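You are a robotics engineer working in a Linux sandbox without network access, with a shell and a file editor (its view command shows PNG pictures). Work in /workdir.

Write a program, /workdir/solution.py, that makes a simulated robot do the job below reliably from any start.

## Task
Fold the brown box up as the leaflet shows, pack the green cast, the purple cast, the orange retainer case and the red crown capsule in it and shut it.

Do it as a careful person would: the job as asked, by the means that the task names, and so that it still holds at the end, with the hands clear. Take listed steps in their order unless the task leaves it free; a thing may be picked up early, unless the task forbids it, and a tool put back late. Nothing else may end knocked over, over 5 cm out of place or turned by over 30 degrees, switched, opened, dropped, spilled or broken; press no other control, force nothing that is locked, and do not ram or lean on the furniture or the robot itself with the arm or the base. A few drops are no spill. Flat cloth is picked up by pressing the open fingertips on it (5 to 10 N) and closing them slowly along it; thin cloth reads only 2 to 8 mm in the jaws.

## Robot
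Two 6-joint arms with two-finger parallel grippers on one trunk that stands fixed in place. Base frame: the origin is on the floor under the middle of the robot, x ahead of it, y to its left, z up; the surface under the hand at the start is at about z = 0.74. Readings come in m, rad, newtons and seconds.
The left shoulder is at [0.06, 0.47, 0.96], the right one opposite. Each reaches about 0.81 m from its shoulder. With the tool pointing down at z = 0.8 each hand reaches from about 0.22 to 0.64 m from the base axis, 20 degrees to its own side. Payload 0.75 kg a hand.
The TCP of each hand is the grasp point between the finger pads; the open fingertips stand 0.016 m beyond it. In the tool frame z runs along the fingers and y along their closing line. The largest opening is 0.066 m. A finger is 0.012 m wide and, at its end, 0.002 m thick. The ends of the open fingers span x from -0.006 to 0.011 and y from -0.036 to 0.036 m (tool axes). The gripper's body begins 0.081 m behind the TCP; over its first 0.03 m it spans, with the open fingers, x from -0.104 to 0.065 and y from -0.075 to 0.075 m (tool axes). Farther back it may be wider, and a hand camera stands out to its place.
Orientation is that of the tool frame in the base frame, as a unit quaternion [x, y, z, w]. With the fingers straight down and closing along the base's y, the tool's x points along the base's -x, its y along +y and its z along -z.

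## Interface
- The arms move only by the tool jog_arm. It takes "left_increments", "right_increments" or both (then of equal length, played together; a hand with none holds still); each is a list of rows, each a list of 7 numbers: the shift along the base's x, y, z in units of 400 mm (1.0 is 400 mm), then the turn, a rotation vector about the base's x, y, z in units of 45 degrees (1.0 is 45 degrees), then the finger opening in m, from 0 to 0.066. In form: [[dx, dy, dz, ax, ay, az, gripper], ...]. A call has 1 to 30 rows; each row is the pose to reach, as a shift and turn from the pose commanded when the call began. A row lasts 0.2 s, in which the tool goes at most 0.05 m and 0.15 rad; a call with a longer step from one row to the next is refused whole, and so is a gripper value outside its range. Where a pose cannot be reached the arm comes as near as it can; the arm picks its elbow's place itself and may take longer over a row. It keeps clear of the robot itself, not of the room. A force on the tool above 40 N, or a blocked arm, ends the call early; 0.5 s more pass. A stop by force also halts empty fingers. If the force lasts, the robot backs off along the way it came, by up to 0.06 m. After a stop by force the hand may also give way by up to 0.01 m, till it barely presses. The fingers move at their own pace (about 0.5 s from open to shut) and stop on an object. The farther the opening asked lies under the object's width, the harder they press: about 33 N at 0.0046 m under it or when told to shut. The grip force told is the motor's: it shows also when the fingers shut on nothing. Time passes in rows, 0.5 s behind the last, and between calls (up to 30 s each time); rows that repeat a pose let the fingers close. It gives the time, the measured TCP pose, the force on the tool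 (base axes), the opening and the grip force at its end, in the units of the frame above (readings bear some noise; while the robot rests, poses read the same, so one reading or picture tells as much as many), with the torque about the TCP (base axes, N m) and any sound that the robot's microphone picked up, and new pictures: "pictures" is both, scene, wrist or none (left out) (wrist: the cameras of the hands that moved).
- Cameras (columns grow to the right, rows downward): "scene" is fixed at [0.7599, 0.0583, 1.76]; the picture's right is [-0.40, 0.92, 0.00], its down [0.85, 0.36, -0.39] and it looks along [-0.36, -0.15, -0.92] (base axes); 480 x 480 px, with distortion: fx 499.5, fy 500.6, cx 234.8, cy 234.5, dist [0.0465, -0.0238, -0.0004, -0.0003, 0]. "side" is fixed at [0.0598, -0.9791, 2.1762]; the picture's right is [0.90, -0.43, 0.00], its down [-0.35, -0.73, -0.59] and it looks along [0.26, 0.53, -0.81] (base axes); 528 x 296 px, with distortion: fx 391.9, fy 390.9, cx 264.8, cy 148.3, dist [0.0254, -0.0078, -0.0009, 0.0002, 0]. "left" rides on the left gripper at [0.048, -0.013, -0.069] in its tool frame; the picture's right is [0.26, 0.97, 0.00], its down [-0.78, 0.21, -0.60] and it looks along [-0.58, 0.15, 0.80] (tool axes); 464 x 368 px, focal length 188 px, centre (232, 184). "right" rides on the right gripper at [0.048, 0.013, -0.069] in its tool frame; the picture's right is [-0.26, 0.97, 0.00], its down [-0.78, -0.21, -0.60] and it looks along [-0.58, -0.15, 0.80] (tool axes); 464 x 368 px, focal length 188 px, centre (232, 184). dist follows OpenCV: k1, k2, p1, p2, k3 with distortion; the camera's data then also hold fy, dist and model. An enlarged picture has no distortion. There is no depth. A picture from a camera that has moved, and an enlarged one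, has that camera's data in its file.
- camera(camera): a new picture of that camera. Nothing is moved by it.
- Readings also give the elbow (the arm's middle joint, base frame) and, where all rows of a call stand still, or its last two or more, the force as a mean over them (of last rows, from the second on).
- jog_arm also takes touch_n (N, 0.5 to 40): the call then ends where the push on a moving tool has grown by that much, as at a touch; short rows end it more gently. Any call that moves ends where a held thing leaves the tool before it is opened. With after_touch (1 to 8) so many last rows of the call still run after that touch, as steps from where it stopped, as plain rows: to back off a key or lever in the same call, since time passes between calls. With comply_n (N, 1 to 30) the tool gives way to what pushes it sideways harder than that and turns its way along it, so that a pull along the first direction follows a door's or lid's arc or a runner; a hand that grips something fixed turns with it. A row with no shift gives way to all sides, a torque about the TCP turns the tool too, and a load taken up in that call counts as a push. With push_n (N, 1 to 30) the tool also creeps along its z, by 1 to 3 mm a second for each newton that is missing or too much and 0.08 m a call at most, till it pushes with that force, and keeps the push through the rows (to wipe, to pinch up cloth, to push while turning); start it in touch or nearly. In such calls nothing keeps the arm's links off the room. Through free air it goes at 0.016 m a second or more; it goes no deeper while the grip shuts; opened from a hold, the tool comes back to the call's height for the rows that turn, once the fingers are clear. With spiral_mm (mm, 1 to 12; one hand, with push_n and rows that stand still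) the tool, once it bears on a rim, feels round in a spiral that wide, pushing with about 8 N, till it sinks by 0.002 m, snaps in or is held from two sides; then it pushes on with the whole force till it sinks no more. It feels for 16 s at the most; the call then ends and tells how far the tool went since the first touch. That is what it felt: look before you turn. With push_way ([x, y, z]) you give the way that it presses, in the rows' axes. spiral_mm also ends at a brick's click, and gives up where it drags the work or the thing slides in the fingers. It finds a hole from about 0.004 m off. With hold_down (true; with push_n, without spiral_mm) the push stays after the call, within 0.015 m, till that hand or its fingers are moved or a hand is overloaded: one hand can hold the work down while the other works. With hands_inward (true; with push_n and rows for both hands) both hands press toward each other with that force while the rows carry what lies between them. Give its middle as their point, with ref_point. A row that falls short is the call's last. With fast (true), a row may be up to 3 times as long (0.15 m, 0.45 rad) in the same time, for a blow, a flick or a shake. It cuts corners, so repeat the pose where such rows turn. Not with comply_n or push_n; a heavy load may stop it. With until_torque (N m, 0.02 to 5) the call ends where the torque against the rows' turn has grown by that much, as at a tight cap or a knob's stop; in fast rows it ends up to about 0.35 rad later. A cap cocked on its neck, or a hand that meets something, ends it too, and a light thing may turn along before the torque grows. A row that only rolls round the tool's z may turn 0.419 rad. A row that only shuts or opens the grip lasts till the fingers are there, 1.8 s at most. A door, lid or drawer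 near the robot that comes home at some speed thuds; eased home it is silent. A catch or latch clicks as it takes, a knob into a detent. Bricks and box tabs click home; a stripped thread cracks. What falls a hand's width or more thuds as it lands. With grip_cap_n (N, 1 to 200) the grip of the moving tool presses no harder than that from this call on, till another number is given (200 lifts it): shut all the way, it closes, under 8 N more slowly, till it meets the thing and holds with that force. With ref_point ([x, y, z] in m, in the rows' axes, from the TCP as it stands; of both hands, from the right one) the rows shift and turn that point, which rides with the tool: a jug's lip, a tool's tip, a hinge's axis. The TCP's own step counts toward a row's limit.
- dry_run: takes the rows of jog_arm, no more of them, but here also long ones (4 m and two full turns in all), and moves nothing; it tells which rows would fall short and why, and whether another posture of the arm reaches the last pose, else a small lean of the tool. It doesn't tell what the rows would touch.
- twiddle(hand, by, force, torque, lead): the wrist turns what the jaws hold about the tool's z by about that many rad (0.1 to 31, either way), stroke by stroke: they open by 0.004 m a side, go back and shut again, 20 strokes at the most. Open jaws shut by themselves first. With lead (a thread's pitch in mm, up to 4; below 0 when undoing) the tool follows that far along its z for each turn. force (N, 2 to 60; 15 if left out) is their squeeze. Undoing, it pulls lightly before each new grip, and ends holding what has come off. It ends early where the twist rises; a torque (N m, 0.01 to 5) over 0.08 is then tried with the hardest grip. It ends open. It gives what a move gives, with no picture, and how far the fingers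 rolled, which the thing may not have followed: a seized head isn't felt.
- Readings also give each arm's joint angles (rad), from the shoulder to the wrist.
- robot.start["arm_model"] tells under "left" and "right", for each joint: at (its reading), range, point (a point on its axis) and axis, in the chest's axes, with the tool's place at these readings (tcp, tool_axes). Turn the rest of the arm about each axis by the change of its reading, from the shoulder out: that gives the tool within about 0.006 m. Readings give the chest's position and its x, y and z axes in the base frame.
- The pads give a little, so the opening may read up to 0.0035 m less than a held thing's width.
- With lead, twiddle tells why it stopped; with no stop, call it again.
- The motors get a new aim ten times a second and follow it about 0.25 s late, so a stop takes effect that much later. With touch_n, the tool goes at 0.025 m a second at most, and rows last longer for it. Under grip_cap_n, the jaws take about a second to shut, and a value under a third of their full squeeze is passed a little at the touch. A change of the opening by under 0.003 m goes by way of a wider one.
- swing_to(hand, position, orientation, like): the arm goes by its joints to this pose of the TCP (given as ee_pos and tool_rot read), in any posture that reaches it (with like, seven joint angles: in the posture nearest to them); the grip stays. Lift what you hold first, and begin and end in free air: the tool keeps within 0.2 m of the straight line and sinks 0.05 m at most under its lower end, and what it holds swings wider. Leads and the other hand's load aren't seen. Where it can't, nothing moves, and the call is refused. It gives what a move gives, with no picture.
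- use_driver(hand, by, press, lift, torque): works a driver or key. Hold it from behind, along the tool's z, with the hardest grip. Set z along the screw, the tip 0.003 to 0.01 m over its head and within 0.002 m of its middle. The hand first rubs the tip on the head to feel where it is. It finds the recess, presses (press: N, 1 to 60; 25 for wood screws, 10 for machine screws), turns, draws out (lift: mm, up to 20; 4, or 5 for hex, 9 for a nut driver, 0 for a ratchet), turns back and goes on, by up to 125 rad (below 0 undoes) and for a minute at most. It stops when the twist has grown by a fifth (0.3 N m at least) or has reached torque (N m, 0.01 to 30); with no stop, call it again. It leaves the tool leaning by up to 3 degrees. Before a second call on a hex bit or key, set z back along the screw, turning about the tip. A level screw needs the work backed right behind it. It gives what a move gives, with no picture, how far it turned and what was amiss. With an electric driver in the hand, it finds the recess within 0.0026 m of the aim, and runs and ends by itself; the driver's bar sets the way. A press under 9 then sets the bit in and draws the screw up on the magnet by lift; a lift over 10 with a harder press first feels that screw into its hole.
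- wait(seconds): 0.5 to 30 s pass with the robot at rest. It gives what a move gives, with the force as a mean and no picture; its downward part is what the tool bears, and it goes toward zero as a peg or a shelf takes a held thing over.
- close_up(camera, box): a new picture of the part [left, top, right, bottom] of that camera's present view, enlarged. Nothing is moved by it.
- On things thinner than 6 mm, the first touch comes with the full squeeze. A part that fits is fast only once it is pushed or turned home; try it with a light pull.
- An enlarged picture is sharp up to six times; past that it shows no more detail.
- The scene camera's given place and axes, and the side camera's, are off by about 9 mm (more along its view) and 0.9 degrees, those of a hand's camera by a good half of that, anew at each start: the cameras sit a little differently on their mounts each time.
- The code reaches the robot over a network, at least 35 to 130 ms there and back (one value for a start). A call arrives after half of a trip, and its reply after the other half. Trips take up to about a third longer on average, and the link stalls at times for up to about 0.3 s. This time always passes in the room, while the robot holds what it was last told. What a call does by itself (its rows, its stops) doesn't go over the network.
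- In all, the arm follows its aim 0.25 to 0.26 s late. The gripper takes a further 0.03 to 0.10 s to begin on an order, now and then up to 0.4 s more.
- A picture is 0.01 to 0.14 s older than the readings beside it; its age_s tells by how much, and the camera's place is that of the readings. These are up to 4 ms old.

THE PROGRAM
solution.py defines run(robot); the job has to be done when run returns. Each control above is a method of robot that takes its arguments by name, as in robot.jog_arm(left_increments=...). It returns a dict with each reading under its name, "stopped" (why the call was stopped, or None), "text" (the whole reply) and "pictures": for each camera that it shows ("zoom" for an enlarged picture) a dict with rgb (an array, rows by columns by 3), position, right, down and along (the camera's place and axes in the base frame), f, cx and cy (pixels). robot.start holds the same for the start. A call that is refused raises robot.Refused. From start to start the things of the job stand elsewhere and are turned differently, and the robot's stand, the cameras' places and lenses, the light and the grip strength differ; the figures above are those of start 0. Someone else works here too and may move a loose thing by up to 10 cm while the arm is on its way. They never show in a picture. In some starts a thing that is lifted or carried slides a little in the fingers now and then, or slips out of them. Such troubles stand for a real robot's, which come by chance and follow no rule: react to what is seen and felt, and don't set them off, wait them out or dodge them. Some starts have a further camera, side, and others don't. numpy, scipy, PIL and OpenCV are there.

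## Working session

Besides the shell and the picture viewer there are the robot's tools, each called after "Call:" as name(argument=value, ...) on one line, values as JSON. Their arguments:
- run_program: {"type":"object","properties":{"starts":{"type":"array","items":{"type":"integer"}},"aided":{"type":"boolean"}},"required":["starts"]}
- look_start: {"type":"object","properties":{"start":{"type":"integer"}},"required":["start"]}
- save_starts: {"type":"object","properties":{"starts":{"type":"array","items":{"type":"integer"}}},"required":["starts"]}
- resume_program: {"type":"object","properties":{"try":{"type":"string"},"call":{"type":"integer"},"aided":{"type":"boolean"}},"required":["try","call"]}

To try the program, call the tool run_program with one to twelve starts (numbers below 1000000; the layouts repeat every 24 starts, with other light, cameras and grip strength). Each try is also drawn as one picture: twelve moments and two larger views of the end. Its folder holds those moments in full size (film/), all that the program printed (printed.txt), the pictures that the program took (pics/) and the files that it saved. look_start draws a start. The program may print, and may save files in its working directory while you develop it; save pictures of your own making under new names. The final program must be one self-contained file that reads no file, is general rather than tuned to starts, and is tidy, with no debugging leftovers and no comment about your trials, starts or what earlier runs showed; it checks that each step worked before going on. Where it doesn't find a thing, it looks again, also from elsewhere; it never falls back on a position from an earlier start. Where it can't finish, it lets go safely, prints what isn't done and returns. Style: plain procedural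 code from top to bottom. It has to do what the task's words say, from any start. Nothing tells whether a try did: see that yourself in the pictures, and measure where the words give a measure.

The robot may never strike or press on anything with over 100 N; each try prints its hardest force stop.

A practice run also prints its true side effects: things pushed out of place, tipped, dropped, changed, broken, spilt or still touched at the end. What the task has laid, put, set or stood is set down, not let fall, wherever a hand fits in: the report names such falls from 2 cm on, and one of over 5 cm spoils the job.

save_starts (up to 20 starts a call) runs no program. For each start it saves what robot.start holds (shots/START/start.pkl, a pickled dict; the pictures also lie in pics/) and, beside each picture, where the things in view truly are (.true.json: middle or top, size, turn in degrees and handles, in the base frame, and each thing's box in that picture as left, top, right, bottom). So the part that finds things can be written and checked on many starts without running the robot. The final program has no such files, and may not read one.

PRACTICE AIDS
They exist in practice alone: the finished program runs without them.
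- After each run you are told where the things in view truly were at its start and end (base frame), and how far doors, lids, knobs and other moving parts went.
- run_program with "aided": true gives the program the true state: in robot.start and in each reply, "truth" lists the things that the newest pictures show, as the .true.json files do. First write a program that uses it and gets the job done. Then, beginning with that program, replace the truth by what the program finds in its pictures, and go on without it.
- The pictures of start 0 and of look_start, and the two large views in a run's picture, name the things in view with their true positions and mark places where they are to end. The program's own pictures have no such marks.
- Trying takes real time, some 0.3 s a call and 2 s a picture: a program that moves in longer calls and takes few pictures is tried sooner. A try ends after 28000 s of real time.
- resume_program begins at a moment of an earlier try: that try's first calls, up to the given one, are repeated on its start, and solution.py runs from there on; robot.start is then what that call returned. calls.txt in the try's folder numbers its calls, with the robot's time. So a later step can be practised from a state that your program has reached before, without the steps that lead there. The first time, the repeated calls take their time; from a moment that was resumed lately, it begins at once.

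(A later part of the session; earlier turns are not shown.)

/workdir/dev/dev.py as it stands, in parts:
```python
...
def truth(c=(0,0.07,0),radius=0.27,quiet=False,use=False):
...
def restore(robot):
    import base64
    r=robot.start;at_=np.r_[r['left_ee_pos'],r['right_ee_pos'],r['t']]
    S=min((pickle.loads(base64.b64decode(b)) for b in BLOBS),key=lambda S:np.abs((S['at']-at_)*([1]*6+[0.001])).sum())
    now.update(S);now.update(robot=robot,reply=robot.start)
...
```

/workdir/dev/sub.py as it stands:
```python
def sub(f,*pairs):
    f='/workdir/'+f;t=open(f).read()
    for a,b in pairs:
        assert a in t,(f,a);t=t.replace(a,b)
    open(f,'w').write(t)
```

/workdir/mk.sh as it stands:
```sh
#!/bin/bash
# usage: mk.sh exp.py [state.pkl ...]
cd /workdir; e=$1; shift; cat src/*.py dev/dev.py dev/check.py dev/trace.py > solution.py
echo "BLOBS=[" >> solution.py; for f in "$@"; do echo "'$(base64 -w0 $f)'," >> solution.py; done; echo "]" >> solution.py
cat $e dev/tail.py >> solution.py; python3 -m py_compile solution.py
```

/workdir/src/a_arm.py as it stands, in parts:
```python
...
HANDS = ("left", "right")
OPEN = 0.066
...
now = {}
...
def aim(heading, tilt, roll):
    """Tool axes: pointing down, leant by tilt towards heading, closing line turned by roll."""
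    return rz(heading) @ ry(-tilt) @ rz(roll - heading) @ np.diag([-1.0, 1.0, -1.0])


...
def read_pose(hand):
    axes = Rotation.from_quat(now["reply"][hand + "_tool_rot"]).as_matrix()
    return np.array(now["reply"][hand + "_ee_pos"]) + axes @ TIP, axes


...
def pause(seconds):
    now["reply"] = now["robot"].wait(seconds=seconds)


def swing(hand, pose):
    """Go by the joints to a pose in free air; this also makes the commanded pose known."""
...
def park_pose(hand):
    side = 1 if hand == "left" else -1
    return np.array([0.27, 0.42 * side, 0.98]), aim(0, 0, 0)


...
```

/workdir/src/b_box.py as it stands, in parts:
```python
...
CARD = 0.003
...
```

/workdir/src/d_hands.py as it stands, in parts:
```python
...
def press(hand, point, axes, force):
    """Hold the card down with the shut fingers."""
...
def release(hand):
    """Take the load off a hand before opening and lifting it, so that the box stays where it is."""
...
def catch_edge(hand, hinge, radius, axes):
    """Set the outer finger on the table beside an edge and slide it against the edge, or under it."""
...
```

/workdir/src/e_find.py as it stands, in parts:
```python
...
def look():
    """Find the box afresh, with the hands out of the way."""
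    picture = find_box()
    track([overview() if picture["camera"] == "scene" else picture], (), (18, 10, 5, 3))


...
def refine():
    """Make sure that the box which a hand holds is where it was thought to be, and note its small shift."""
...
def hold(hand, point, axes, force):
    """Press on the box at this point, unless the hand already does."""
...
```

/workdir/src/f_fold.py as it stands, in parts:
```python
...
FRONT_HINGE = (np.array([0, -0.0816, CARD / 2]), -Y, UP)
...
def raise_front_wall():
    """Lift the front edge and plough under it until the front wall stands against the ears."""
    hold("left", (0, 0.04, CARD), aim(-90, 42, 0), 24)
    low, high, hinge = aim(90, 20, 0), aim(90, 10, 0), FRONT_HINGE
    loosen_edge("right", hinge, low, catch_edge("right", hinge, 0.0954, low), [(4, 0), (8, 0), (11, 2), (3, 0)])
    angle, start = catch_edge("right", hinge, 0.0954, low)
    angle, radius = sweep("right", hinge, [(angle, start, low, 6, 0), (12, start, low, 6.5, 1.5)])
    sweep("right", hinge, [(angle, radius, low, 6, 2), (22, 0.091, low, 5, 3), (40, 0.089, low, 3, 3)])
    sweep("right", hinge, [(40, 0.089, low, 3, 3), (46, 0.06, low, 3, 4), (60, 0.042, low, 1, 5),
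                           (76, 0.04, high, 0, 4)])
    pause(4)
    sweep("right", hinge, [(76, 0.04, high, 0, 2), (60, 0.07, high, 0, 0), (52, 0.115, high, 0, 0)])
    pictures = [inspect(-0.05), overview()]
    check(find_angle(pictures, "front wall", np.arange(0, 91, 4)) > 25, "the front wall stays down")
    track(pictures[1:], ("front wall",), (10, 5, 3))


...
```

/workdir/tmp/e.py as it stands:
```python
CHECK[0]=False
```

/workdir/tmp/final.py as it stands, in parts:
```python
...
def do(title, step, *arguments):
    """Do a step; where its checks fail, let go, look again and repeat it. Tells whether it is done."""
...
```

Call:
resume_program(try="065_start147", call=223, aided=true)

```text
start 147: the program ran to its end; ended at 595 s after 61 calls; force stops 0; side effects: none; picture: runs/077_start147/film.png
truly, at the start (base frame, m): brown box middle [0.308, -0.007, 0.741], turned 0.0 degrees; green cast middle [0.351, -0.233, 0.758], turned -85.0 degrees; brown box inside top [0.308, -0.006, 0.743], turned 0.0 degrees; purple cast middle [0.46, -0.308, 0.758], turned -85.0 degrees; orange retainer case middle [0.454, -0.222, 0.757], turned -85.0 degrees; red crown capsule middle [0.361, -0.322, 0.755], turned -85.0 degrees; brown box back wall middle [0.309, 0.097, 0.741], turned to -0.0 degrees (shut 90.0, open 0.0); brown box right side middle [0.422, -0.008, 0.741], turned to 0.0 degrees (shut 90.0, open 0.0); brown box right back ear middle [0.423, 0.095, 0.741], turned to 0.0 degrees (shut 90.0, open 0.0); dispatch tray middle [0.406, -0.271, 0.746], turned -85.0 degrees; brown box front wall middle [0.307, -0.112, 0.741], turned to -0.0 degrees (shut 90.0, open 0.0); brown box right front ear middle [0.421, -0.115, 0.741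], turned to -0.0 degrees (shut 90.0, open 0.0); brown box left side middle [0.194, -0.006, 0.741], turned to 0.0 degrees (shut 90.0, open 0.0); brown box lid middle [0.31, 0.196, 0.741], turned to 0.0 degrees (shut 90.0, open 0.0); teal t-shirt middle [0.336, -0.55, 0.785], its own corners (two of the hem, then the upper outer ends) [[0.38, -0.414, 0.746], [0.354, -0.55, 0.745], [0.259, -0.464, 0.747], [0.415, -0.48, 0.745]], the middle of its top edge [0.327, -0.69, 0.753], 13% lying open; brown box left back ear middle [0.195, 0.097, 0.741], turned to 0.0 degrees (shut 90.0, open 0.0)
truly, at the end (base frame, m): brown box middle [0.395, 0.039, 0.741], turned -2.0 degrees; green cast middle [0.351, -0.234, 0.758], turned -85.0 degrees; brown box inside top [0.395, 0.041, 0.743], turned -2.0 degrees; purple cast middle [0.46, -0.308, 0.758], turned -85.0 degrees; orange retainer case middle [0.453, -0.222, 0.757], turned -85.0 degrees; red crown capsule middle [0.361, -0.323, 0.755], turned -85.0 degrees; teal t-shirt middle [0.336, -0.55, 0.785], its own corners (two of the hem, then the upper outer ends) [[0.38, -0.414, 0.746], [0.354, -0.55, 0.745], [0.259, -0.464, 0.747], [0.415, -0.48, 0.745]], the middle of its top edge [0.327, -0.69, 0.753], 13% lying open; folded teal t-shirt middle [0.402, 0.503, 0.769], turned -89.0 degrees; folded teal t-shirt middle [0.407, 0.507, 0.749], turned -91.0 degrees; brown box lid flap middle [0.407, 0.337, 0.742], turned to 0.4 degrees (shut 90.0, open 0.0); brown box left lid wing middle [0.299, 0.25, 0.742], turned to 0.4 degrees (shut 90.0, open 0.0); dispatch tray middle [0.406, -0.271, 0.746], turned -85.0 degrees; grey laundry basket middle [0.465, -0.55, 0.765], turned -90.0 degrees; brown box lid middle [0.403, 0.243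, 0.742], turned to -0.2 degrees (shut 90.0, open 0.0); brown box left back ear middle [0.3, 0.146, 0.764], turned to -19.4 degrees (shut 90.0, open 0.0); brown box right lid wing middle [0.508, 0.241, 0.742], turned to 1.1 degrees (shut 90.0, open 0.0)
truly, parts that move: brown box back wall turns from 90 (shut) to 0 (open) degrees: -0 at the start, -0 to 0.2 on the way, 0.2 at the end; brown box right side turns from 90 (shut) to 0 (open) degrees: 0 at the start, 0 to 90.2 on the way, 89.8 at the end; brown box right back ear turns from 90 (shut) to 0 (open) degrees: 0 at the start, -13.4 to 0 on the way, -13.4 at the end; brown box front wall turns from 90 (shut) to 0 (open) degrees: -0 at the start, -0 to 91 on the way, 89.5 at the end; brown box right front ear turns from 90 (shut) to 0 (open) degrees: -0 at the start, -0 to 95.9 on the way, 89.6 at the end; brown box left side turns from 90 (shut) to 0 (open) degrees: 0 at the start, 0 to 90.3 on the way, 90.2 at the end; brown box lid turns from 90 (shut) to 0 (open) degrees: 0 at the start, -0.2 to 0 on the way, -0.2 at the end; brown box left back ear turns from 90 (shut) to 0 (open) degrees: 0 at the start, -19.4 to 0 on the way, -19.4 at the end
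```

```bash
cd /workdir && D=$(ls -d runs/*_start147 | tail -1); cat $D/log.txt | cut -c1-200
```

```text
   look  (392.4 33.9 -54.9) d(3 3 0.1) nbe=-19
## raise the front wall
   refine   d(3 3 0.2) fs=87 ns=89 fbe=-13 ffe=82 nfe=82
   catch_edge right (-307.8 94.2) w66.0 
   sweep right (1.88 94.2) w66.0 d(3 4 0.2)
   sweep right (7 94.0) w66.0 d(3 4 0.2) wt=3 fw=4
   sweep right (11 93.8) w66.0 d(3 4 0.2) iw=4
   sweep right (8 87.6) w66.0 d(3 4 1.2) iw=1 fw=-0
   grip right 66.0  
   sweep right (8 103.9) w66.0 d(3 4 1.2)
   RESIDUAL [-0.0, 0.4, 0.6]
   catch_edge right (-315.9 93.4) w66.0 
   sweep right (12 93.2) w66.0 d(3 5 1.2) iw=5 wt=6 fw=7
   sweep right (42 89.0) w66.0 d(3 5 1.2) iw=12 wt=13 fw=31
   sweep right (82 47.5) w66.0 d(3 5 1.2) iw=1 wt=2 fw=82 ffe=88 nfe=88 fs=84 ns=85
   sweep right (51 115.3) w66.0 d(3 5 1.2) fw=45 ffe=83 nfe=82
   find_angle front wall 48  
   track 218 {'front wall': (46, 14)}
  => True d(3 3 0.8)
MARK 07 t 561.5
## roll the inner wall over
   lead right True  d(3 3 0.8) iw=53 fw=88 wt=98 nfe=90 ffe=90 fs=90 ns=90
   >> heard: click, click
   look  (392.1 35.8 -46.8) d(3 3 0.7)
  => True d(3 3 0.7)
MARK 08 t 595.1
```

```bash
cd /workdir && PYTHONPATH=dev python3 - <<'E'
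from sub import sub
sub('src/f_fold.py',('[(4, 0), (8, 0), (11, 2), (3, 0)]','[(8, 0), (2, 0)]'))
E
cat > tmp/e14.py <<'E'
def res(t):
    A=truth(c=(0,-0.05,0),radius=0.2,quiet=True);print('   ',t,[A.get(k) for k in ('front wall','wall top','inner wall')])
_le=loosen_edge
def loosen_edge(*a):
    res('before');_le(*a);res('RESIDUAL')
def run(robot):
    restore(robot)
    for h in HANDS: now[h].update(command=read_pose(h),sure=False,press=0,grip=OPEN)
    pause(0.5)
    for h in HANDS: swing(h,park_pose(h))
    look()
    low,hinge=aim(90,20,0),FRONT_HINGE
    for i in range(4):
        hold("left", (0, 0.04, CARD), aim(-90, 42, 0), 24)
        loosen_edge("right", hinge, low, catch_edge("right", hinge, 0.0954, low), [(8, 0), (2, 0)])
        press('right',(0,-0.168,CARD),aim(90,10,0),8);release('right');refine()
    do('raise the front wall',raise_front_wall)
E
./mk.sh tmp/e14.py runs/065_start147/state_223.pkl
```

```text
(no output)
```

Call:
resume_program(try="065_start147", call=223, aided=true)

```text
start 147: the program ran to its end; ended at 628 s after 113 calls; force stops 0; side effects: post box is still touched; picture: runs/078_start147/film.png
truly, at the start (base frame, m): brown box middle [0.308, -0.007, 0.741], turned 0.0 degrees; green cast middle [0.351, -0.233, 0.758], turned -85.0 degrees; brown box inside top [0.308, -0.006, 0.743], turned 0.0 degrees; purple cast middle [0.46, -0.308, 0.758], turned -85.0 degrees; orange retainer case middle [0.454, -0.222, 0.757], turned -85.0 degrees; red crown capsule middle [0.361, -0.322, 0.755], turned -85.0 degrees; brown box back wall middle [0.309, 0.097, 0.741], turned to -0.0 degrees (shut 90.0, open 0.0); brown box right side middle [0.422, -0.008, 0.741], turned to 0.0 degrees (shut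 90.0, open 0.0); brown box right back ear middle [0.423, 0.095, 0.741], turned to 0.0 degrees (shut 90.0, open 0.0); dispatch tray middle [0.406, -0.271, 0.746], turned -85.0 degrees; brown box front wall middle [0.307, -0.112, 0.741], turned to -0.0 degrees (shut 90.0, open 0.0); brown box right front ear middle [0.421, -0.115, 0.741], turned to -0.0 degrees (shut 90.0, open 0.0); brown box left side middle [0.194, -0.006, 0.741], turned to 0.0 degrees (shut 90.0, open 0.0); brown box lid middle [0.31, 0.196, 0.741], turned to 0.0 degrees (shut 90.0, open 0.0); teal t-shirt middle [0.336, -0.55, 0.785], its own corners (two of the hem, then the upper outer ends) [[0.38, -0.414, 0.746], [0.354, -0.55, 0.745], [0.259, -0.464, 0.747], [0.415, -0.48, 0.745]], the middle of its top edge [0.327, -0.69, 0.753], 13% lying open; brown box left back ear middle [0.195, 0.097, 0.741], turned to 0.0 degrees (shut 90.0, open 0.0)
truly, at the end (base frame, m): brown box middle [0.395, 0.039, 0.741], turned -2.0 degrees; green cast middle [0.351, -0.234, 0.758], turned -85.0 degrees; brown box inside top [0.395, 0.041, 0.743], turned -2.0 degrees; purple cast middle [0.46, -0.308, 0.758], turned -85.0 degrees; orange retainer case middle [0.453, -0.222, 0.757], turned -85.0 degrees; red crown capsule middle [0.361, -0.323, 0.755], turned -85.0 degrees; brown box back wall middle [0.399, 0.144, 0.741], turned to 0.3 degrees (shut 90.0, open 0.0); brown box right side middle [0.489, 0.036, 0.764], turned to 83.8 degrees (shut 90.0, open 0.0); brown box right back ear middle [0.499, 0.138, 0.763], turned to -13.3 degrees (shut 90.0, open 0.0); brown box left side middle [0.301, 0.043, 0.764], turned to 84.5 degrees (shut 90.0, open 0.0); brown box left back ear middle [0.297, 0.146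, 0.763], turned to -19.3 degrees (shut 90.0, open 0.0); brown box inner wall middle [0.39, -0.093, 0.795], turned to 1.4 degrees (shut 90.0, open 0.0); brown box right front ear middle [0.457, -0.045, 0.767], turned to 82.5 degrees (shut 90.0, open 0.0); brown box front wall middle [0.391, -0.058, 0.758], turned to 45.4 degrees (shut 90.0, open 0.0); brown box left front ear middle [0.326, -0.04, 0.767], turned to 82.3 degrees (shut 90.0, open 0.0); brown box lid middle [0.403, 0.243, 0.742], turned to -0.2 degrees (shut 90.0, open 0.0)
truly, parts that move: brown box back wall turns from 90 (shut) to 0 (open) degrees: -0 at the start, -0 to 0.3 on the way, 0.3 at the end; brown box right side turns from 90 (shut) to 0 (open) degrees: 0 at the start, 0 to 86.9 on the way, 83.8 at the end; brown box right back ear turns from 90 (shut) to 0 (open) degrees: 0 at the start, -13.4 to 0 on the way, -13.3 at the end; brown box front wall turns from 90 (shut) to 0 (open) degrees: -0 at the start, -0 to 83.7 on the way, 45.4 at the end; brown box right front ear turns from 90 (shut) to 0 (open) degrees: -0 at the start, -0 to 88.6 on the way, 82.5 at the end; brown box left side turns from 90 (shut) to 0 (open) degrees: 0 at the start, 0 to 88.6 on the way, 84.5 at the end; brown box lid turns from 90 (shut) to 0 (open) degrees: 0 at the start, -0.2 to 0 on the way, -0.2 at the end; brown box left back ear turns from 90 (shut) to 0 (open) degrees: 0 at the start, -19.4 to 0 on the way, -19.3 at the end
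```

```bash
cd /workdir && D=$(ls -d runs/*_start147 | tail -1); grep -v "refine\|grip right" $D/log.txt | sed 's/d([^)]*)//; s/  */ /g; s/ right//; s/w66.0//' | tr '\n' '|' | sed 's/| catch/\ncatch/g'
```

```text
 look (392.4 33.9 -54.9) nbe=-19
catch_edge (-372.4 94.0)  | before [-0.0, 0.2, 0.4]| sweep (7 94.4)  wt=3 fw=4| sweep (1.87 93.9)  fw=0| sweep (1.96 103.4)  | RESIDUAL [0.3, 1.4, 1.4]
catch_edge (-314.0 94.0)  | before [-0.0, -0.0, 0.0]| sweep (11 89.1)  | sweep (5 87.6)  | sweep (5 103.9)  | RESIDUAL [0.5, 1.0, 0.9]
catch_edge (-407.0 94.2)  | before [-0.0, -0.0, 0.0]| sweep (11 89.6)  | sweep (5 88.2)  | sweep (6 104.3)  | RESIDUAL [0.6, 1.2, 1.3]
catch_edge (-407.9 94.3)  | before [-0.0, -0.0, 0.0]| sweep (11 89.7) w65.8 | sweep (5 87.6) w65.8 | sweep (6 103.0) w65.8 | RESIDUAL [0.3, 0.9, 1.0]|## raise the front wall
catch_edge (-286.8 94.3)  | before [-0.0, -0.0, 0.0]| sweep (12 89.1)  | sweep (6 87.1)  | sweep (6 104.4)  | RESIDUAL [0.7, 1.2, 1.3]
catch_edge (-320.1 93.4)  | sweep (13 92.9)  iw=6 wt=6 fw=9| sweep (41 89.3)  iw=11 wt=12 fw=32| sweep (81 46.5)  iw=1 wt=2 fw=82 ffe=88 nfe=88 fs=84 ns=85| sweep (51 113.9)  fw=45 ffe=83 nfe=82| find_angle front wall 48 | track 221 {'front wall': (46, 14)}| => True |MARK 07 t 628.3|
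```

```bash
cd /workdir && ls src bak && wc -l src/*.py && awk 'length>120' src/*.py; cat mk.sh; cat src/i_run.py
```

```text
bak:
src_038
src_040
src_041
src_046
src_047
src_048
src_049
src_056
src_065
src_073

src:
a_arm.py
b_box.py
c_see.py
c_things.py
d_hands.py
e_find.py
f_fold.py
g_pack.py
h_shut.py
i_run.py
  268 src/a_arm.py
   95 src/b_box.py
  244 src/c_see.py
  100 src/c_things.py
  224 src/d_hands.py
  158 src/e_find.py
  233 src/f_fold.py
  111 src/g_pack.py
  109 src/h_shut.py
   40 src/i_run.py
 1582 total
#!/bin/bash
# usage: mk.sh exp.py [state.pkl ...]
cd /workdir; e=$1; shift; cat src/*.py dev/dev.py dev/check.py dev/trace.py > solution.py
echo "BLOBS=[" >> solution.py; for f in "$@"; do echo "'$(base64 -w0 $f)'," >> solution.py; done; echo "]" >> solution.py
cat $e dev/tail.py >> solution.py; python3 -m py_compile solution.py


# ---------------------------------------------------------------- the job

def job():
    """The steps in their order: what each does, and the call that does it."""
    steps = [("find the blank", survey), ("crease the sides", crease_sides),
             ("fold up the far side", fold_side, 1), ("fold up the near side", fold_side, -1),
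             ("turn in the far front ear", fold_ear, 1, -1), ("turn in the near front ear", fold_ear, -1, -1),
             ("raise the front wall", raise_front_wall), ("roll the inner wall over", roll_inner_wall),
             ("turn in the far back ear", fold_ear, 1, 1), ("turn in the near back ear", fold_ear, -1, 1),
             ("raise the back wall", raise_back_wall),
             ("fold the far wing", fold_wing, 1), ("fold the near wing", fold_wing, -1), ("fold the flap", fold_flap)]
    return steps + [("pack the " + name, pack, name) for name in CELLS] + [("shut the lid", shut_lid)]


def do(title, step, *arguments):
    """Do a step; where its checks fail, let go, look again and repeat it. Tells whether it is done."""
    for attempt in range(5):
        try:
            if attempt:
                look()
            step(*arguments)
            return True
        except (Trouble, now["robot"].Refused) as trouble:
            print("Trying to %s: %s." % (title, trouble))
    return False


def run(robot):
    begin(robot)
    steps = job()
    while steps and do(*steps[0]):
        steps.pop(0)
    for hand in HANDS:
        try:
            park(hand)
        except (Trouble, robot.Refused) as trouble:
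            print("The %s hand is not parked: %s." % (hand, trouble))
    print("Not done: %s." % ", ".join(step[0] for step in steps) if steps else "The box is packed and shut.")
```

```bash
cd /workdir && cat src/d_hands.py src/f_fold.py
```

```text
# ---------------------------------------------------------------- what the hands do
# Points and tool axes given to these functions are in box axes; poses are in the base frame.

def placed(point, axes):
    return at(*point), box_pose()[1] @ axes


def in_box(point):
    origin, axes = box_pose()
    return axes.T @ (point - origin)


def raised(pose, height):
    return pose[0] + height * UP, pose[1]


def backed(pose, distance):
    """The pose, drawn back along the fingers."""
    return pose[0] - distance * pose[1][:, 2], pose[1]


def within_reach(hand, pose):
    """The pose, drawn towards the shoulder if it lies too far."""
    w = wrist_offset(hand, pose)
    return pose[0] - w * max(0, 1 - (REACH - 0.015) / np.linalg.norm(w)), pose[1]


def lean_for(hand, point):
    """Tool axes that lean away from the shoulder as far as the point needs."""
    reach = at(*point) - SHOULDER[hand]
    heading = np.degrees(np.arctan2(reach[1], reach[0]))
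    tilt = np.degrees(np.arcsin(np.clip((np.hypot(*reach[:2]) - 0.56) / 0.216, 0.3, 0.7)))
    return box_pose()[1].T @ aim(heading, tilt, heading)


def travel(hand, pose, width, height=0.09):
    """Go up to a safe height, across, and down to the pose."""
    start, end = (within_reach(hand, raised(p, max(0, TABLE + height - p[0][2]))) for p in (where(hand), pose))
    if not now[hand]["sure"]:
        move(hand, [start], 0.025)
        swing(hand, read_pose(hand))
    first, across = through(hand, [start], 0.025), between(start, end)
    if not all(reachable(hand, row) for row in across):
        # The wrist has to go the long way round.
        halfway = within_reach(hand, ((start[0] + end[0]) / 2, park_pose(hand)[1]))
        across = between(start, halfway) + between(halfway, end)
    path = first + across + between(end, pose, 0.025)
    follow({hand: path}, {hand: [now[hand]["grip"]] * len(first) + [width]})


def press(hand, point, axes, force):
    """Hold the card down with the shut fingers."""
    pose = placed(np.add(point, [0, 0, 0.006 * np.sqrt(1 - axes[2, 2] ** 2)]), axes)
    travel(hand, raised(pose, 0.01), 0.0)
    move(hand, [pose], 0.004)
    now[hand]["press"] = force
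    follow({hand: [where(hand)] * 4}, forces={hand: np.outer([0.4, 0.7, 1, 1], -force * UP)}, rest=1)


def release(hand):
    """Take the load off a hand before opening and lifting it, so that the box stays where it is."""
    pose, force, now[hand]["press"] = where(hand), now[hand]["press"], 0
    pinching = now[hand]["grip"] == 0 and opening(hand) > 0.0008
    rows = between(pose, within_reach(hand, backed(pose, 0.05) if pinching else raised(pose, 0.03)), 0.012)
    path = [pose] * (6 if pinching else 3) + rows
    widths = [now[hand]["grip"]] * 3 + [min(OPEN, opening(hand) + 0.025) if pinching else now[hand]["grip"]]
    follow({hand: path}, {hand: widths}, {hand: np.outer(np.r_[0.6, 0.3, np.zeros(len(path) - 2)], -force * UP)})


def park(hand):
    """Let go, and take the hand out of the way over the top of the box."""
    if now[hand]["press"] or (now[hand]["grip"] == 0 and opening(hand) > 0.0008):
        release(hand)
    if np.linalg.norm(where(hand)[0] - park_pose(hand)[0]) > 0.03 or not now[hand]["sure"]:
        points = edge_points(panel_poses())
        passed = points[:, 1] < where(hand)[0][1] + 0.03 if hand == "right" else points[:, 1] > where(hand)[0][1] - 0.1
        travel(hand, park_pose(hand), OPEN, points[passed, 2].max(initial=TABLE + 0.04) + 0.05 - TABLE)


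def drag(goal, contacts):
    """Drag the box to a new place with the hands pressing on it."""
    for hand, point in contacts.items():
        press(hand, point, lean_for(hand, point), 11)
    start = now["box"].copy()
    held = {hand: (in_box(where(hand)[0]), where(hand)[1]) for hand in contacts}
    count = 2 + int(np.abs((goal - start) * [1, 1, 0.15]).max() / 0.008)
    poses = [box_pose(start + (goal - start) * t) for t in np.arange(1, count + 1) / count]
    paths = {hand: [(origin + turned @ point, axes) for origin, turned in poses]
             for hand, (point, axes) in held.items()}
    for pull in (5, 7, 9, 11):
        forces = {}
        for hand, path in paths.items():
            ways = np.diff([where(hand)[0]] + [point for point, _ in path], axis=0) * [1, 1, 0]
            forces[hand] = pull * ways / (np.linalg.norm(ways, axis=1, keepdims=True) + 1e-4) - 11 * UP
        follow(paths, forces=forces)
        paths = {hand: between(where(hand), path[-1], 0.005) for hand, path in paths.items()
                 if np.linalg.norm((where(hand)[0] - path[-1][0])[:2]) > 0.004}
        if not paths:
            break
    now["box"] = goal.copy()
    for hand in contacts:
        ease(hand, -8 * UP)
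        now[hand]["press"] = 8
    for hand in contacts:
        release(hand)


def fingertip(hand, way):
    """Where the inner corner of the finger on the tool's +y (way 1) or -y (way -1) side is."""
    point, axes = where(hand)
    return in_box(point + axes[:, 1] * way * opening(hand) / 2)


def finger_at(point, axes, way, width):
    """The pose that puts that fingertip at the point."""
    return placed(point - axes[:, 1] * way * width / 2, axes)


def polar(point, hinge):
    """Angle and radius of a point about a hinge: a point on it, the way at 0 degrees and the way at 90."""
    out, up = (point - hinge[0]) @ hinge[1], (point - hinge[0]) @ hinge[2]
    return (np.degrees(np.arctan2(up, out)) + 60) % 360 - 60, np.hypot(out, up)


def on_arc(hinge, angle, radius):
    """The point at this angle and radius about a hinge."""
    return hinge[0] + radius * (np.cos(np.radians(angle)) * hinge[1] + np.sin(np.radians(angle)) * hinge[2])


def catch_edge(hand, hinge, radius, axes):
    """Set the outer finger on the table beside an edge and slide it against the edge, or under it."""
    edge, outward = on_arc(hinge, 0, radius), hinge[1]
    travel(hand, finger_at(edge + 0.009 * outward + 0.016 * UP, axes, -1, OPEN), OPEN)
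    move(hand, [finger_at(edge + 0.008 * outward, axes, -1, OPEN)], 0.004, force=-3 * UP)
    start = fingertip(hand, -1)
    end = start - outward * ((start - edge) @ outward + 0.001)
    move(hand, [finger_at(end, axes, -1, OPEN)], 0.003, force=-10 * box_pose()[1] @ outward - 7 * UP, rest=1)
    return polar(fingertip(hand, -1), hinge)


def sweep(hand, hinge, stages):
    """Lead the outer fingertip round a hinge; gives its angle and radius.

    A stage is the angle, the radius, the tool's axes, and the forces towards the hinge and round it.
    """
    path, forces, way = [], [], np.sign(stages[0][2][:, 1] @ hinge[1])
    for (a0, r0, axes0, *f0), (a1, r1, axes1, *f1) in zip(stages, stages[1:]):
        spin, length = turn_between(axes0, axes1), np.hypot(np.radians(a1 - a0) * r1, r1 - r0)
        count = 1 + int(max(length / (0.004 + r1 / 60), np.linalg.norm(spin) / 0.06))
        for t in np.arange(1, count + 1) / count:
            angle, (inward, onward) = a0 + (a1 - a0) * t, np.add(f0, np.subtract(f1, f0) * t)
            path.append(finger_at(on_arc(hinge, angle, r0 + (r1 - r0) * t), turn(spin * t) @ axes0, way, opening(hand)))
            forces.append(box_pose()[1] @ (on_arc(hinge, angle + 90, onward) - on_arc(hinge, angle, inward)))
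    follow({hand: path}, forces={hand: np.array(forces)})
    return polar(fingertip(hand, way), hinge)


def loosen_edge(hand, hinge, axes, caught, steps):
    """Lift a caught edge by friction and lower it gently, so that it stays far enough off the table to be hooked.

    A step is an angle and the seconds to stay there.
    """
    angle, radius = caught
    for goal, dwell in steps:
        angle, reached = sweep(hand, hinge, [(a, radius, axes, 6, a / 8) for a in (angle, goal)])
        if reached < radius - 0.006:
            break
        if dwell:
            pause(dwell)
    grip(hand, OPEN)
    sweep(hand, hinge, [(angle, radius + gap, axes, 0, 0) for gap in (0, 0.01)])


def bend(hand, hinge, stages):
    """Sweep, push on until the last angle is reached, and stay there so that the crease sets."""
    goal, radius, axes, inward, onward = stages[-1]
    angle = sweep(hand, hinge, stages)[0]
    for _ in range(3):
        if angle > goal - 2.5:
            break
        onward += min(2.5, 0.7 + 0.2 * (goal - angle))
        angle = sweep(hand, hinge, [(angle, radius, axes, inward, onward), (goal, radius, axes, inward, onward)])[0]
    ease(hand, box_pose()[1] @ (on_arc(hinge, angle + 90, 0.75 * onward) - hinge[0]))
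    pause(14)


def lead(hand, stages):
    """Lead the inner fingertip along straight lines; a stage is its place, the tool's axes, opening and force."""
    path, widths, forces = [], [], []
    for first, second in zip(stages, stages[1:]):
        rows = between(first[:2], second[:2], 0.005)
        for t, (point, axes) in zip(np.arange(1, len(rows) + 1) / len(rows), rows):
            widths.append(first[2] + (second[2] - first[2]) * t)
            path.append(finger_at(point, axes, 1, widths[-1]))
            forces.append(box_pose()[1] @ (first[3] + (second[3] - first[3]) * t))
    return follow({hand: path}, {hand: widths}, {hand: np.array(forces)})


def pinch(hand, pose, width, height=0.09):
    """Come along a panel from beyond its edge and shut the fingers on it."""
    travel(hand, backed(pose, 0.048), width, height)
    move(hand, [pose], 0.012)
    follow({hand: [pose] * 3}, {hand: 0.0}, grip_cap_n=200)
    check_pinch(hand)


def check_pinch(hand):
    check(0.0008 < opening(hand) < 0.014, "the %s hand has no hold of the card" % hand)


def on_panel(name, point, along, angles=None):
    """The pose of a hand that pinches a panel, from its point and its fingers' way on the flat blank."""
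    origin, axes = panel_poses(angles=angles)[name]
    along = along / np.linalg.norm(along)
    return origin + axes @ np.r_[point, CARD / 2], axes @ np.stack([np.cross(-UP, along), -UP, along], 1)


def spread(stages, count):
    """Rows of values that run evenly through the stages."""
    stages = np.array(stages, float)
    steps = np.linspace(0, len(stages) - 1, count * (len(stages) - 1) + 1)[1:]
    return np.stack([np.interp(steps, np.arange(len(stages)), column) for column in stages.T], 1)


# ---------------------------------------------------------------- folding

def hook_edge(hinge, axes, cap):
    """Let the gripper keep a fingertip pressed against the near edge, or under it; gives its angle and radius."""
    catch_edge("left", hinge, 0.2282, axes)
    grip("left", 0.0, cap=cap)
    return polar(fingertip("left", -1), hinge)


def crease_sides():
    """Hold the far side down, lift the blank by its near edge and twist the near side, so that both stay raised."""
    place_blank(max(0.375, now["edge"] + 0.115), 0.045, -25)
    spot = (0.112, 0.04, CARD)
    hold("right", spot, lean_for("right", spot), 18)
    hinge, axes = (np.array([0.0915, 0.066, CARD / 2]), -X, UP), ry(-12) @ aim(0, 0, -90)

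    def pose(tilt, slope):
        return placed(on_arc(hinge, tilt, 0.183) + ry(slope - 90) @ UP * 0.025, ry(slope - 78) @ axes)

    loosen_edge("left", hinge, axes, hook_edge(hinge, axes, 7),
                [(2, 0), (5, 0), (8, 0), (11, 0), (14, 0), (17, 5), (19.5, 10), (6, 0)])
    refine()
    angle, radius = hook_edge(hinge, axes, 4)
    sweep("left", hinge, [(angle, radius, axes, 6, 0), (7, radius, axes, 6, 1), (40, radius, axes, 6, 2.5)])
    widths = np.linspace(opening("left"), 0, 6)
    follow({"left": between(where("left"), pose(39, 78), count=6)}, {"left": widths}, rest=1, grip_cap_n=200)
    check_pinch("left")
    pause(6)
    follow({"left": [pose(*row) for row in spread([(39, 78), (20, 98)], 12)]})
    pause(3)
    check_pinch("left")
    follow({"left": [pose(*row) for row in spread([(20, 98), (19, 65)], 7)]})
    release("left")
    release("right")
    now["angles"].update({"far side": 18, "near side": 40})
    look()


def fold_side(sign):
    """Get a finger under a side and bend it far past upright, so that it springs back to upright."""
    name, (hand, helper) = SIDES[sign] + " side", HANDS[::-sign]
    place_blank(max(0.375, now["edge"] + 0.11), 0.045, -25)
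    along = -0.055 if sign > 0 else 0.06
    hold(helper, (-0.01 * sign, -0.7 * along, CARD), aim(-90 * sign, 33, -90 * sign - 30), 22)
    lean = 12 + max(0, now["box"][0] - 0.375) * 300 * (sign > 0)
    low, high = (ry(tilt * sign) @ aim(90 * sign, lean, 90 * sign) for tilt in (20, 8))
    hinge, under = (np.array([0.0915 * sign, along, CARD / 2]), sign * X, UP), np.clip(now["angles"][name] - 14, 2, 25)
    travel(hand, finger_at(on_arc(hinge, under, 0.06) + 0.012 * UP, low, -1, OPEN), OPEN)
    bend(hand, hinge, [(under + 10, 0.064, low, 0, 0), (under, 0.056, low, 0, 0), (under, 0.038, low, 5, 0),
                       (under + 16, 0.038, low, 6, 6), (48, 0.036, low, 3, 6), (75, 0.035, high, 0, 5),
                       (130, 0.035, high, 0, 5), (147, 0.035, high, 0, 9)])
    sweep(hand, hinge, [(142, 0.035, high, 0, 4), (76, 0.037, high, 0, 0), (68, 0.06, high, 0, 0)])
    now["angles"].update({name: 89, SIDES[sign] + " front ear": -22, SIDES[sign] + " back ear": -22})
    look()
    check(find_angle([overview(), inspect()], name, np.arange(0, 96, 5)) > 62, "the %s does not stand" % name)
    now["angles"][name] = 89


def fold_ear(sign, end):
    """Pinch an ear and twist it round into the box; end is -1 at the front and 1 at the back."""
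    if end < 0:
        hand, name = "right", SIDES[sign] + " front ear"
        place_blank(max(0.385, now["edge"] + 0.075), 0.03, 0)
        hold("left", (0, 0.07, CARD), aim(-90, 40, 0), 16)
    else:
        hand, name = "left", SIDES[sign] + " back ear"
        place_box()
        hold_front_wall(-0.055 * sign)
    pivot = np.array([0.092 * sign, 0.0782 * end, 0.011])
    tilt = np.degrees(np.arcsin(np.clip((np.hypot(*(at(*pivot) - SHOULDER[hand])[:2]) - 0.57) / 0.216, 0, 0.15)))

    def pose(angle):
        return placed(pivot + rz(angle * sign * end) @ Y * 0.036 * end, aim(-50 * end, tilt, (angle - 90) * sign * end))

    start = max(-12, now["angles"][name])
    pinch(hand, pose(start), 0.055)
    follow({hand: [pose(angle) for angle in np.arange(start + 5, 141, 5)]})
    pause(13)
    check_pinch(hand)
    follow({hand: [pose(angle) for angle in np.arange(133, 80, -7)]})
    release(hand)
    now["angles"][name] = 84


FRONT_HINGE = (np.array([0, -0.0816, CARD / 2]), -Y, UP)

# The way of the finger that rolls the inner wall over the upright front wall, in degrees, millimetres and newtons:
# the inner wall's bend, the finger's y and z, the hand's tilt and opening, and the forces onward and down.
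ROLL = [(0, -92, 88, 24, 56, 1, 0), (8, -75, 87, 24, 56, 6, 3), (33, -61, 79, 24, 56, 4, 6),
        (65, -50, 64, 24, 56, 1, 7), (81, -48, 55, 22, 42, 0, 7), (100, -48, 44, 14, 39, 0, 10),
        (122, -48, 30, 8, 38, 0, 9), (139, -51, 17, 2, 35, 0, 6), (148, -56, 11, 2, 30, 0, 3)]


def raise_front_wall():
    """Lift the front edge and plough under it until the front wall stands against the ears."""
    hold("left", (0, 0.04, CARD), aim(-90, 42, 0), 24)
    low, high, hinge = aim(90, 20, 0), aim(90, 10, 0), FRONT_HINGE
    loosen_edge("right", hinge, low, catch_edge("right", hinge, 0.0954, low), [(8, 0), (2, 0)])
    angle, start = catch_edge("right", hinge, 0.0954, low)
    angle, radius = sweep("right", hinge, [(angle, start, low, 6, 0), (12, start, low, 6.5, 1.5)])
    sweep("right", hinge, [(angle, radius, low, 6, 2), (22, 0.091, low, 5, 3), (40, 0.089, low, 3, 3)])
    sweep("right", hinge, [(40, 0.089, low, 3, 3), (46, 0.06, low, 3, 4), (60, 0.042, low, 1, 5),
                           (76, 0.04, high, 0, 4)])
    pause(4)
    sweep("right", hinge, [(76, 0.04, high, 0, 2), (60, 0.07, high, 0, 0), (52, 0.115, high, 0, 0)])
    pictures = [inspect(-0.05), overview()]
    check(find_angle(pictures, "front wall", np.arange(0, 91, 4)) > 25, "the front wall stays down")
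    track(pictures[1:], ("front wall",), (10, 5, 3))


def roll_stages():
    """The stages of the roll: from behind the walls as they stand, and on from the bend that they already have."""
    wall, bent = now["angles"]["front wall"], 2 * now["angles"]["inner wall"]
    stages = [(np.array([0, y, z]) / 1000, aim(90, tilt, 0), width / 1000, np.array([0, onward, -down]))
              for angle, y, z, tilt, width, onward, down in ROLL if angle >= min(bent - 10, 80)]
    angle, radius = polar(stages[0][0], FRONT_HINGE)
    width = stages[0][2] if bent > 70 else 0.0
    return [(on_arc(FRONT_HINGE, max(8, angle + wall - 93), radius + gap), aim(90, 24, 0), width, np.zeros(3))
            for gap in (0.02, 0)] + stages


def seat_tabs():
    """Pinch the inner wall against the front wall and rock both down; tells whether the tabs have clicked."""
    move("right", [placed((0, -0.078, 0.012), aim(90, 4, 0))], 0.003, width=0.0, rest=2)
    point, clicks = in_box(where("right")[0]), now["reply"]["text"].count("click")
    for force, tilt, cap in ((16, -5, 20), (22, 4, 20), (22, -5, 20), (28, 4, 26), (28, -5, 26), (28, 4, 14)):
        if clicks >= 2:
            break
        follow({"right": between(where("right"), placed(point, aim(90, tilt, 0)), count=4)},
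               forces={"right": -force * UP}, rest=1, grip_cap_n=cap)
        clicks += now["reply"]["text"].count("click")
    ease("right", -5 * UP)
    return clicks > 0


def roll_inner_wall():
    """Push the inner wall over the ears and down, until its tabs sit in their slots."""
    if "inner wall" in now["angles"]:
        # The step is being repeated, so the walls may be bent in any way.
        find_angles([overview(), inspect(-0.05)], [{"front wall": wall, "wall top": half, "inner wall": half}
                                                   for wall in range(5, 91, 5) for half in range(0, 91, 10)])
    wall, half = now["angles"]["front wall"], now["angles"].setdefault("inner wall", 0)
    if min(wall, half) <= 80:
        place_blank(max(0.385, now["edge"] + 0.075), 0.03, 0, 2.5)
        if wall + half < 20:
            raise_front_wall()
        hold("left", (0, 0.04, CARD), aim(-90, 42, 0), 24)
        stages = roll_stages()
        point, axes, width, _ = stages[0]
        travel("right", finger_at(point, axes, 1, width), width, 0.11)
        lead("right", stages)
        check(seat_tabs(), "the tabs do not click into their slots")
    now["angles"].update({"front wall": 90, "wall top": 85, "inner wall": 95,
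                          "far front ear": 90, "near front ear": 90})
    look()


def flap_pose(wall, lid, flap):
    """The pose of a hand that pinches the flap, at these angles of the back wall, the lid and the flap."""
    return on_panel("flap", (0, 0.29), -Y, {"back wall": wall, "lid": lid, "flap": flap})


def raise_back_wall():
    """Tip the box to pinch the flap, and lead the lid up until the back wall stands against the ears."""
    place_box()
    hold_front_wall()
    wall, lid = (now["angles"].get(name, 0) for name in ("back wall", "lid"))
    if wall + lid < 20:
        tip_box([6, 12], 2)
        wall, lid = wall + 12, lid + 10
    pinch("left", flap_pose(wall, lid, 5), OPEN, 0.16)
    tip_box([6, -4], 10)
    path = [flap_pose(*row) for row in spread([(wall, lid, 5), (50, 6, -8), (90, 6, -12)], 12)]
    follow({"left": path}, forces={"left": np.array([-3 * axes[:, 2] for _, axes in path])})
    pause(10)
    check_pinch("left")
    follow({"left": [flap_pose(*row) for row in spread([(90, 6, -12), (46, 6, 0)], 12)]})
    release("left")
    tip_box([0], 14)
    now["angles"].update({"back wall": 41, "lid": 0})
    look_at_lid()
    check(now["angles"]["back wall"] > 25, "the back wall stays down")


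def look_at_lid():
    """Measure how far the back wall has sprung back with the lid."""
    park("left")
    pictures = [overview()]
    find_angle(pictures, "back wall", np.arange(0, 92, 2))
    track(pictures, ("back wall",), (8, 4, 3))


def fold_wing(sign):
    """Pinch a wing from beyond the lid's edge and twist it far past square."""
    name = SIDES[sign] + " wing"
    hold_front_wall()
    look_at_lid()

    def pose(angle, wall):
        along = -Y - np.interp(angle, [30, 120], [0, 0.6]) * sign * X
        return on_panel(name, (0.109 * sign, 0.245), along, {name: angle, "back wall": wall})

    # The lid is led to a slope at which the wrist has room for the whole twist.
    start, slope = (now["angles"].get(name, 0), now["angles"]["back wall"]), 46 + 6 * sign
    pinch("left", pose(*start), OPEN, 0.26)
    follow({"left": [pose(*row) for row in spread([start, (start[0] / 2 + 77, slope), (155, slope)], 15)]})
    pause(12)
    check_pinch("left")
    follow({"left": [pose(*row) for row in spread([(155, slope), (92, slope - 2 * sign)], 9)]})
    release("left")
    now["angles"].update({name: 87, "lid": -3})


def fold_flap():
    """Pinch the flap and bend it past square."""
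    hold_front_wall()
    look_at_lid()
    wall, lid, flap = (now["angles"].get(name, 0) for name in ("back wall", "lid", "flap"))
    # If the flap leans away from the hand, the fingers come from above and straighten it.
    lean = max(0, wall + lid + flap - 85)
    start = wall, lid + lean / 12, flap - lean * 13 / 12
    pinch("left", flap_pose(*start), OPEN, 0.26)
    follow({"left": [flap_pose(*row) for row in spread([start, (35, 8, 50), (25, 8, 100)], 13)]})
    pause(6)
    check_pinch("left")
    follow({"left": [flap_pose(*row) for row in spread([(25, 8, 100), (43, 5 + lid / 3, 55)], 10)]})
    release("left")
    now["angles"].update({"back wall": 41, "lid": max(-2, lid - 10), "flap": 56})
    park("left")
    park("right")
    look_at_lid()
```

```bash
cd /workdir && sed -i 's/for attempt in range(5):/for attempt in range(7):/' src/i_run.py && grep -n "attempt in range" src/*.py; ./mk.sh tmp/e.py; python3 dev/reach.py 6; cp -r src bak/src_079; cat src/*.py > solution.py; python3 -m py_compile solution.py && python3 -m pyflakes solution.py 2>&1 | head; wc -l solution.py
```

```text
src/e_find.py:116:    for attempt in range(4):
src/i_run.py:19:    for attempt in range(7):
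python3.13: No module named pyflakes
1582 solution.py
```

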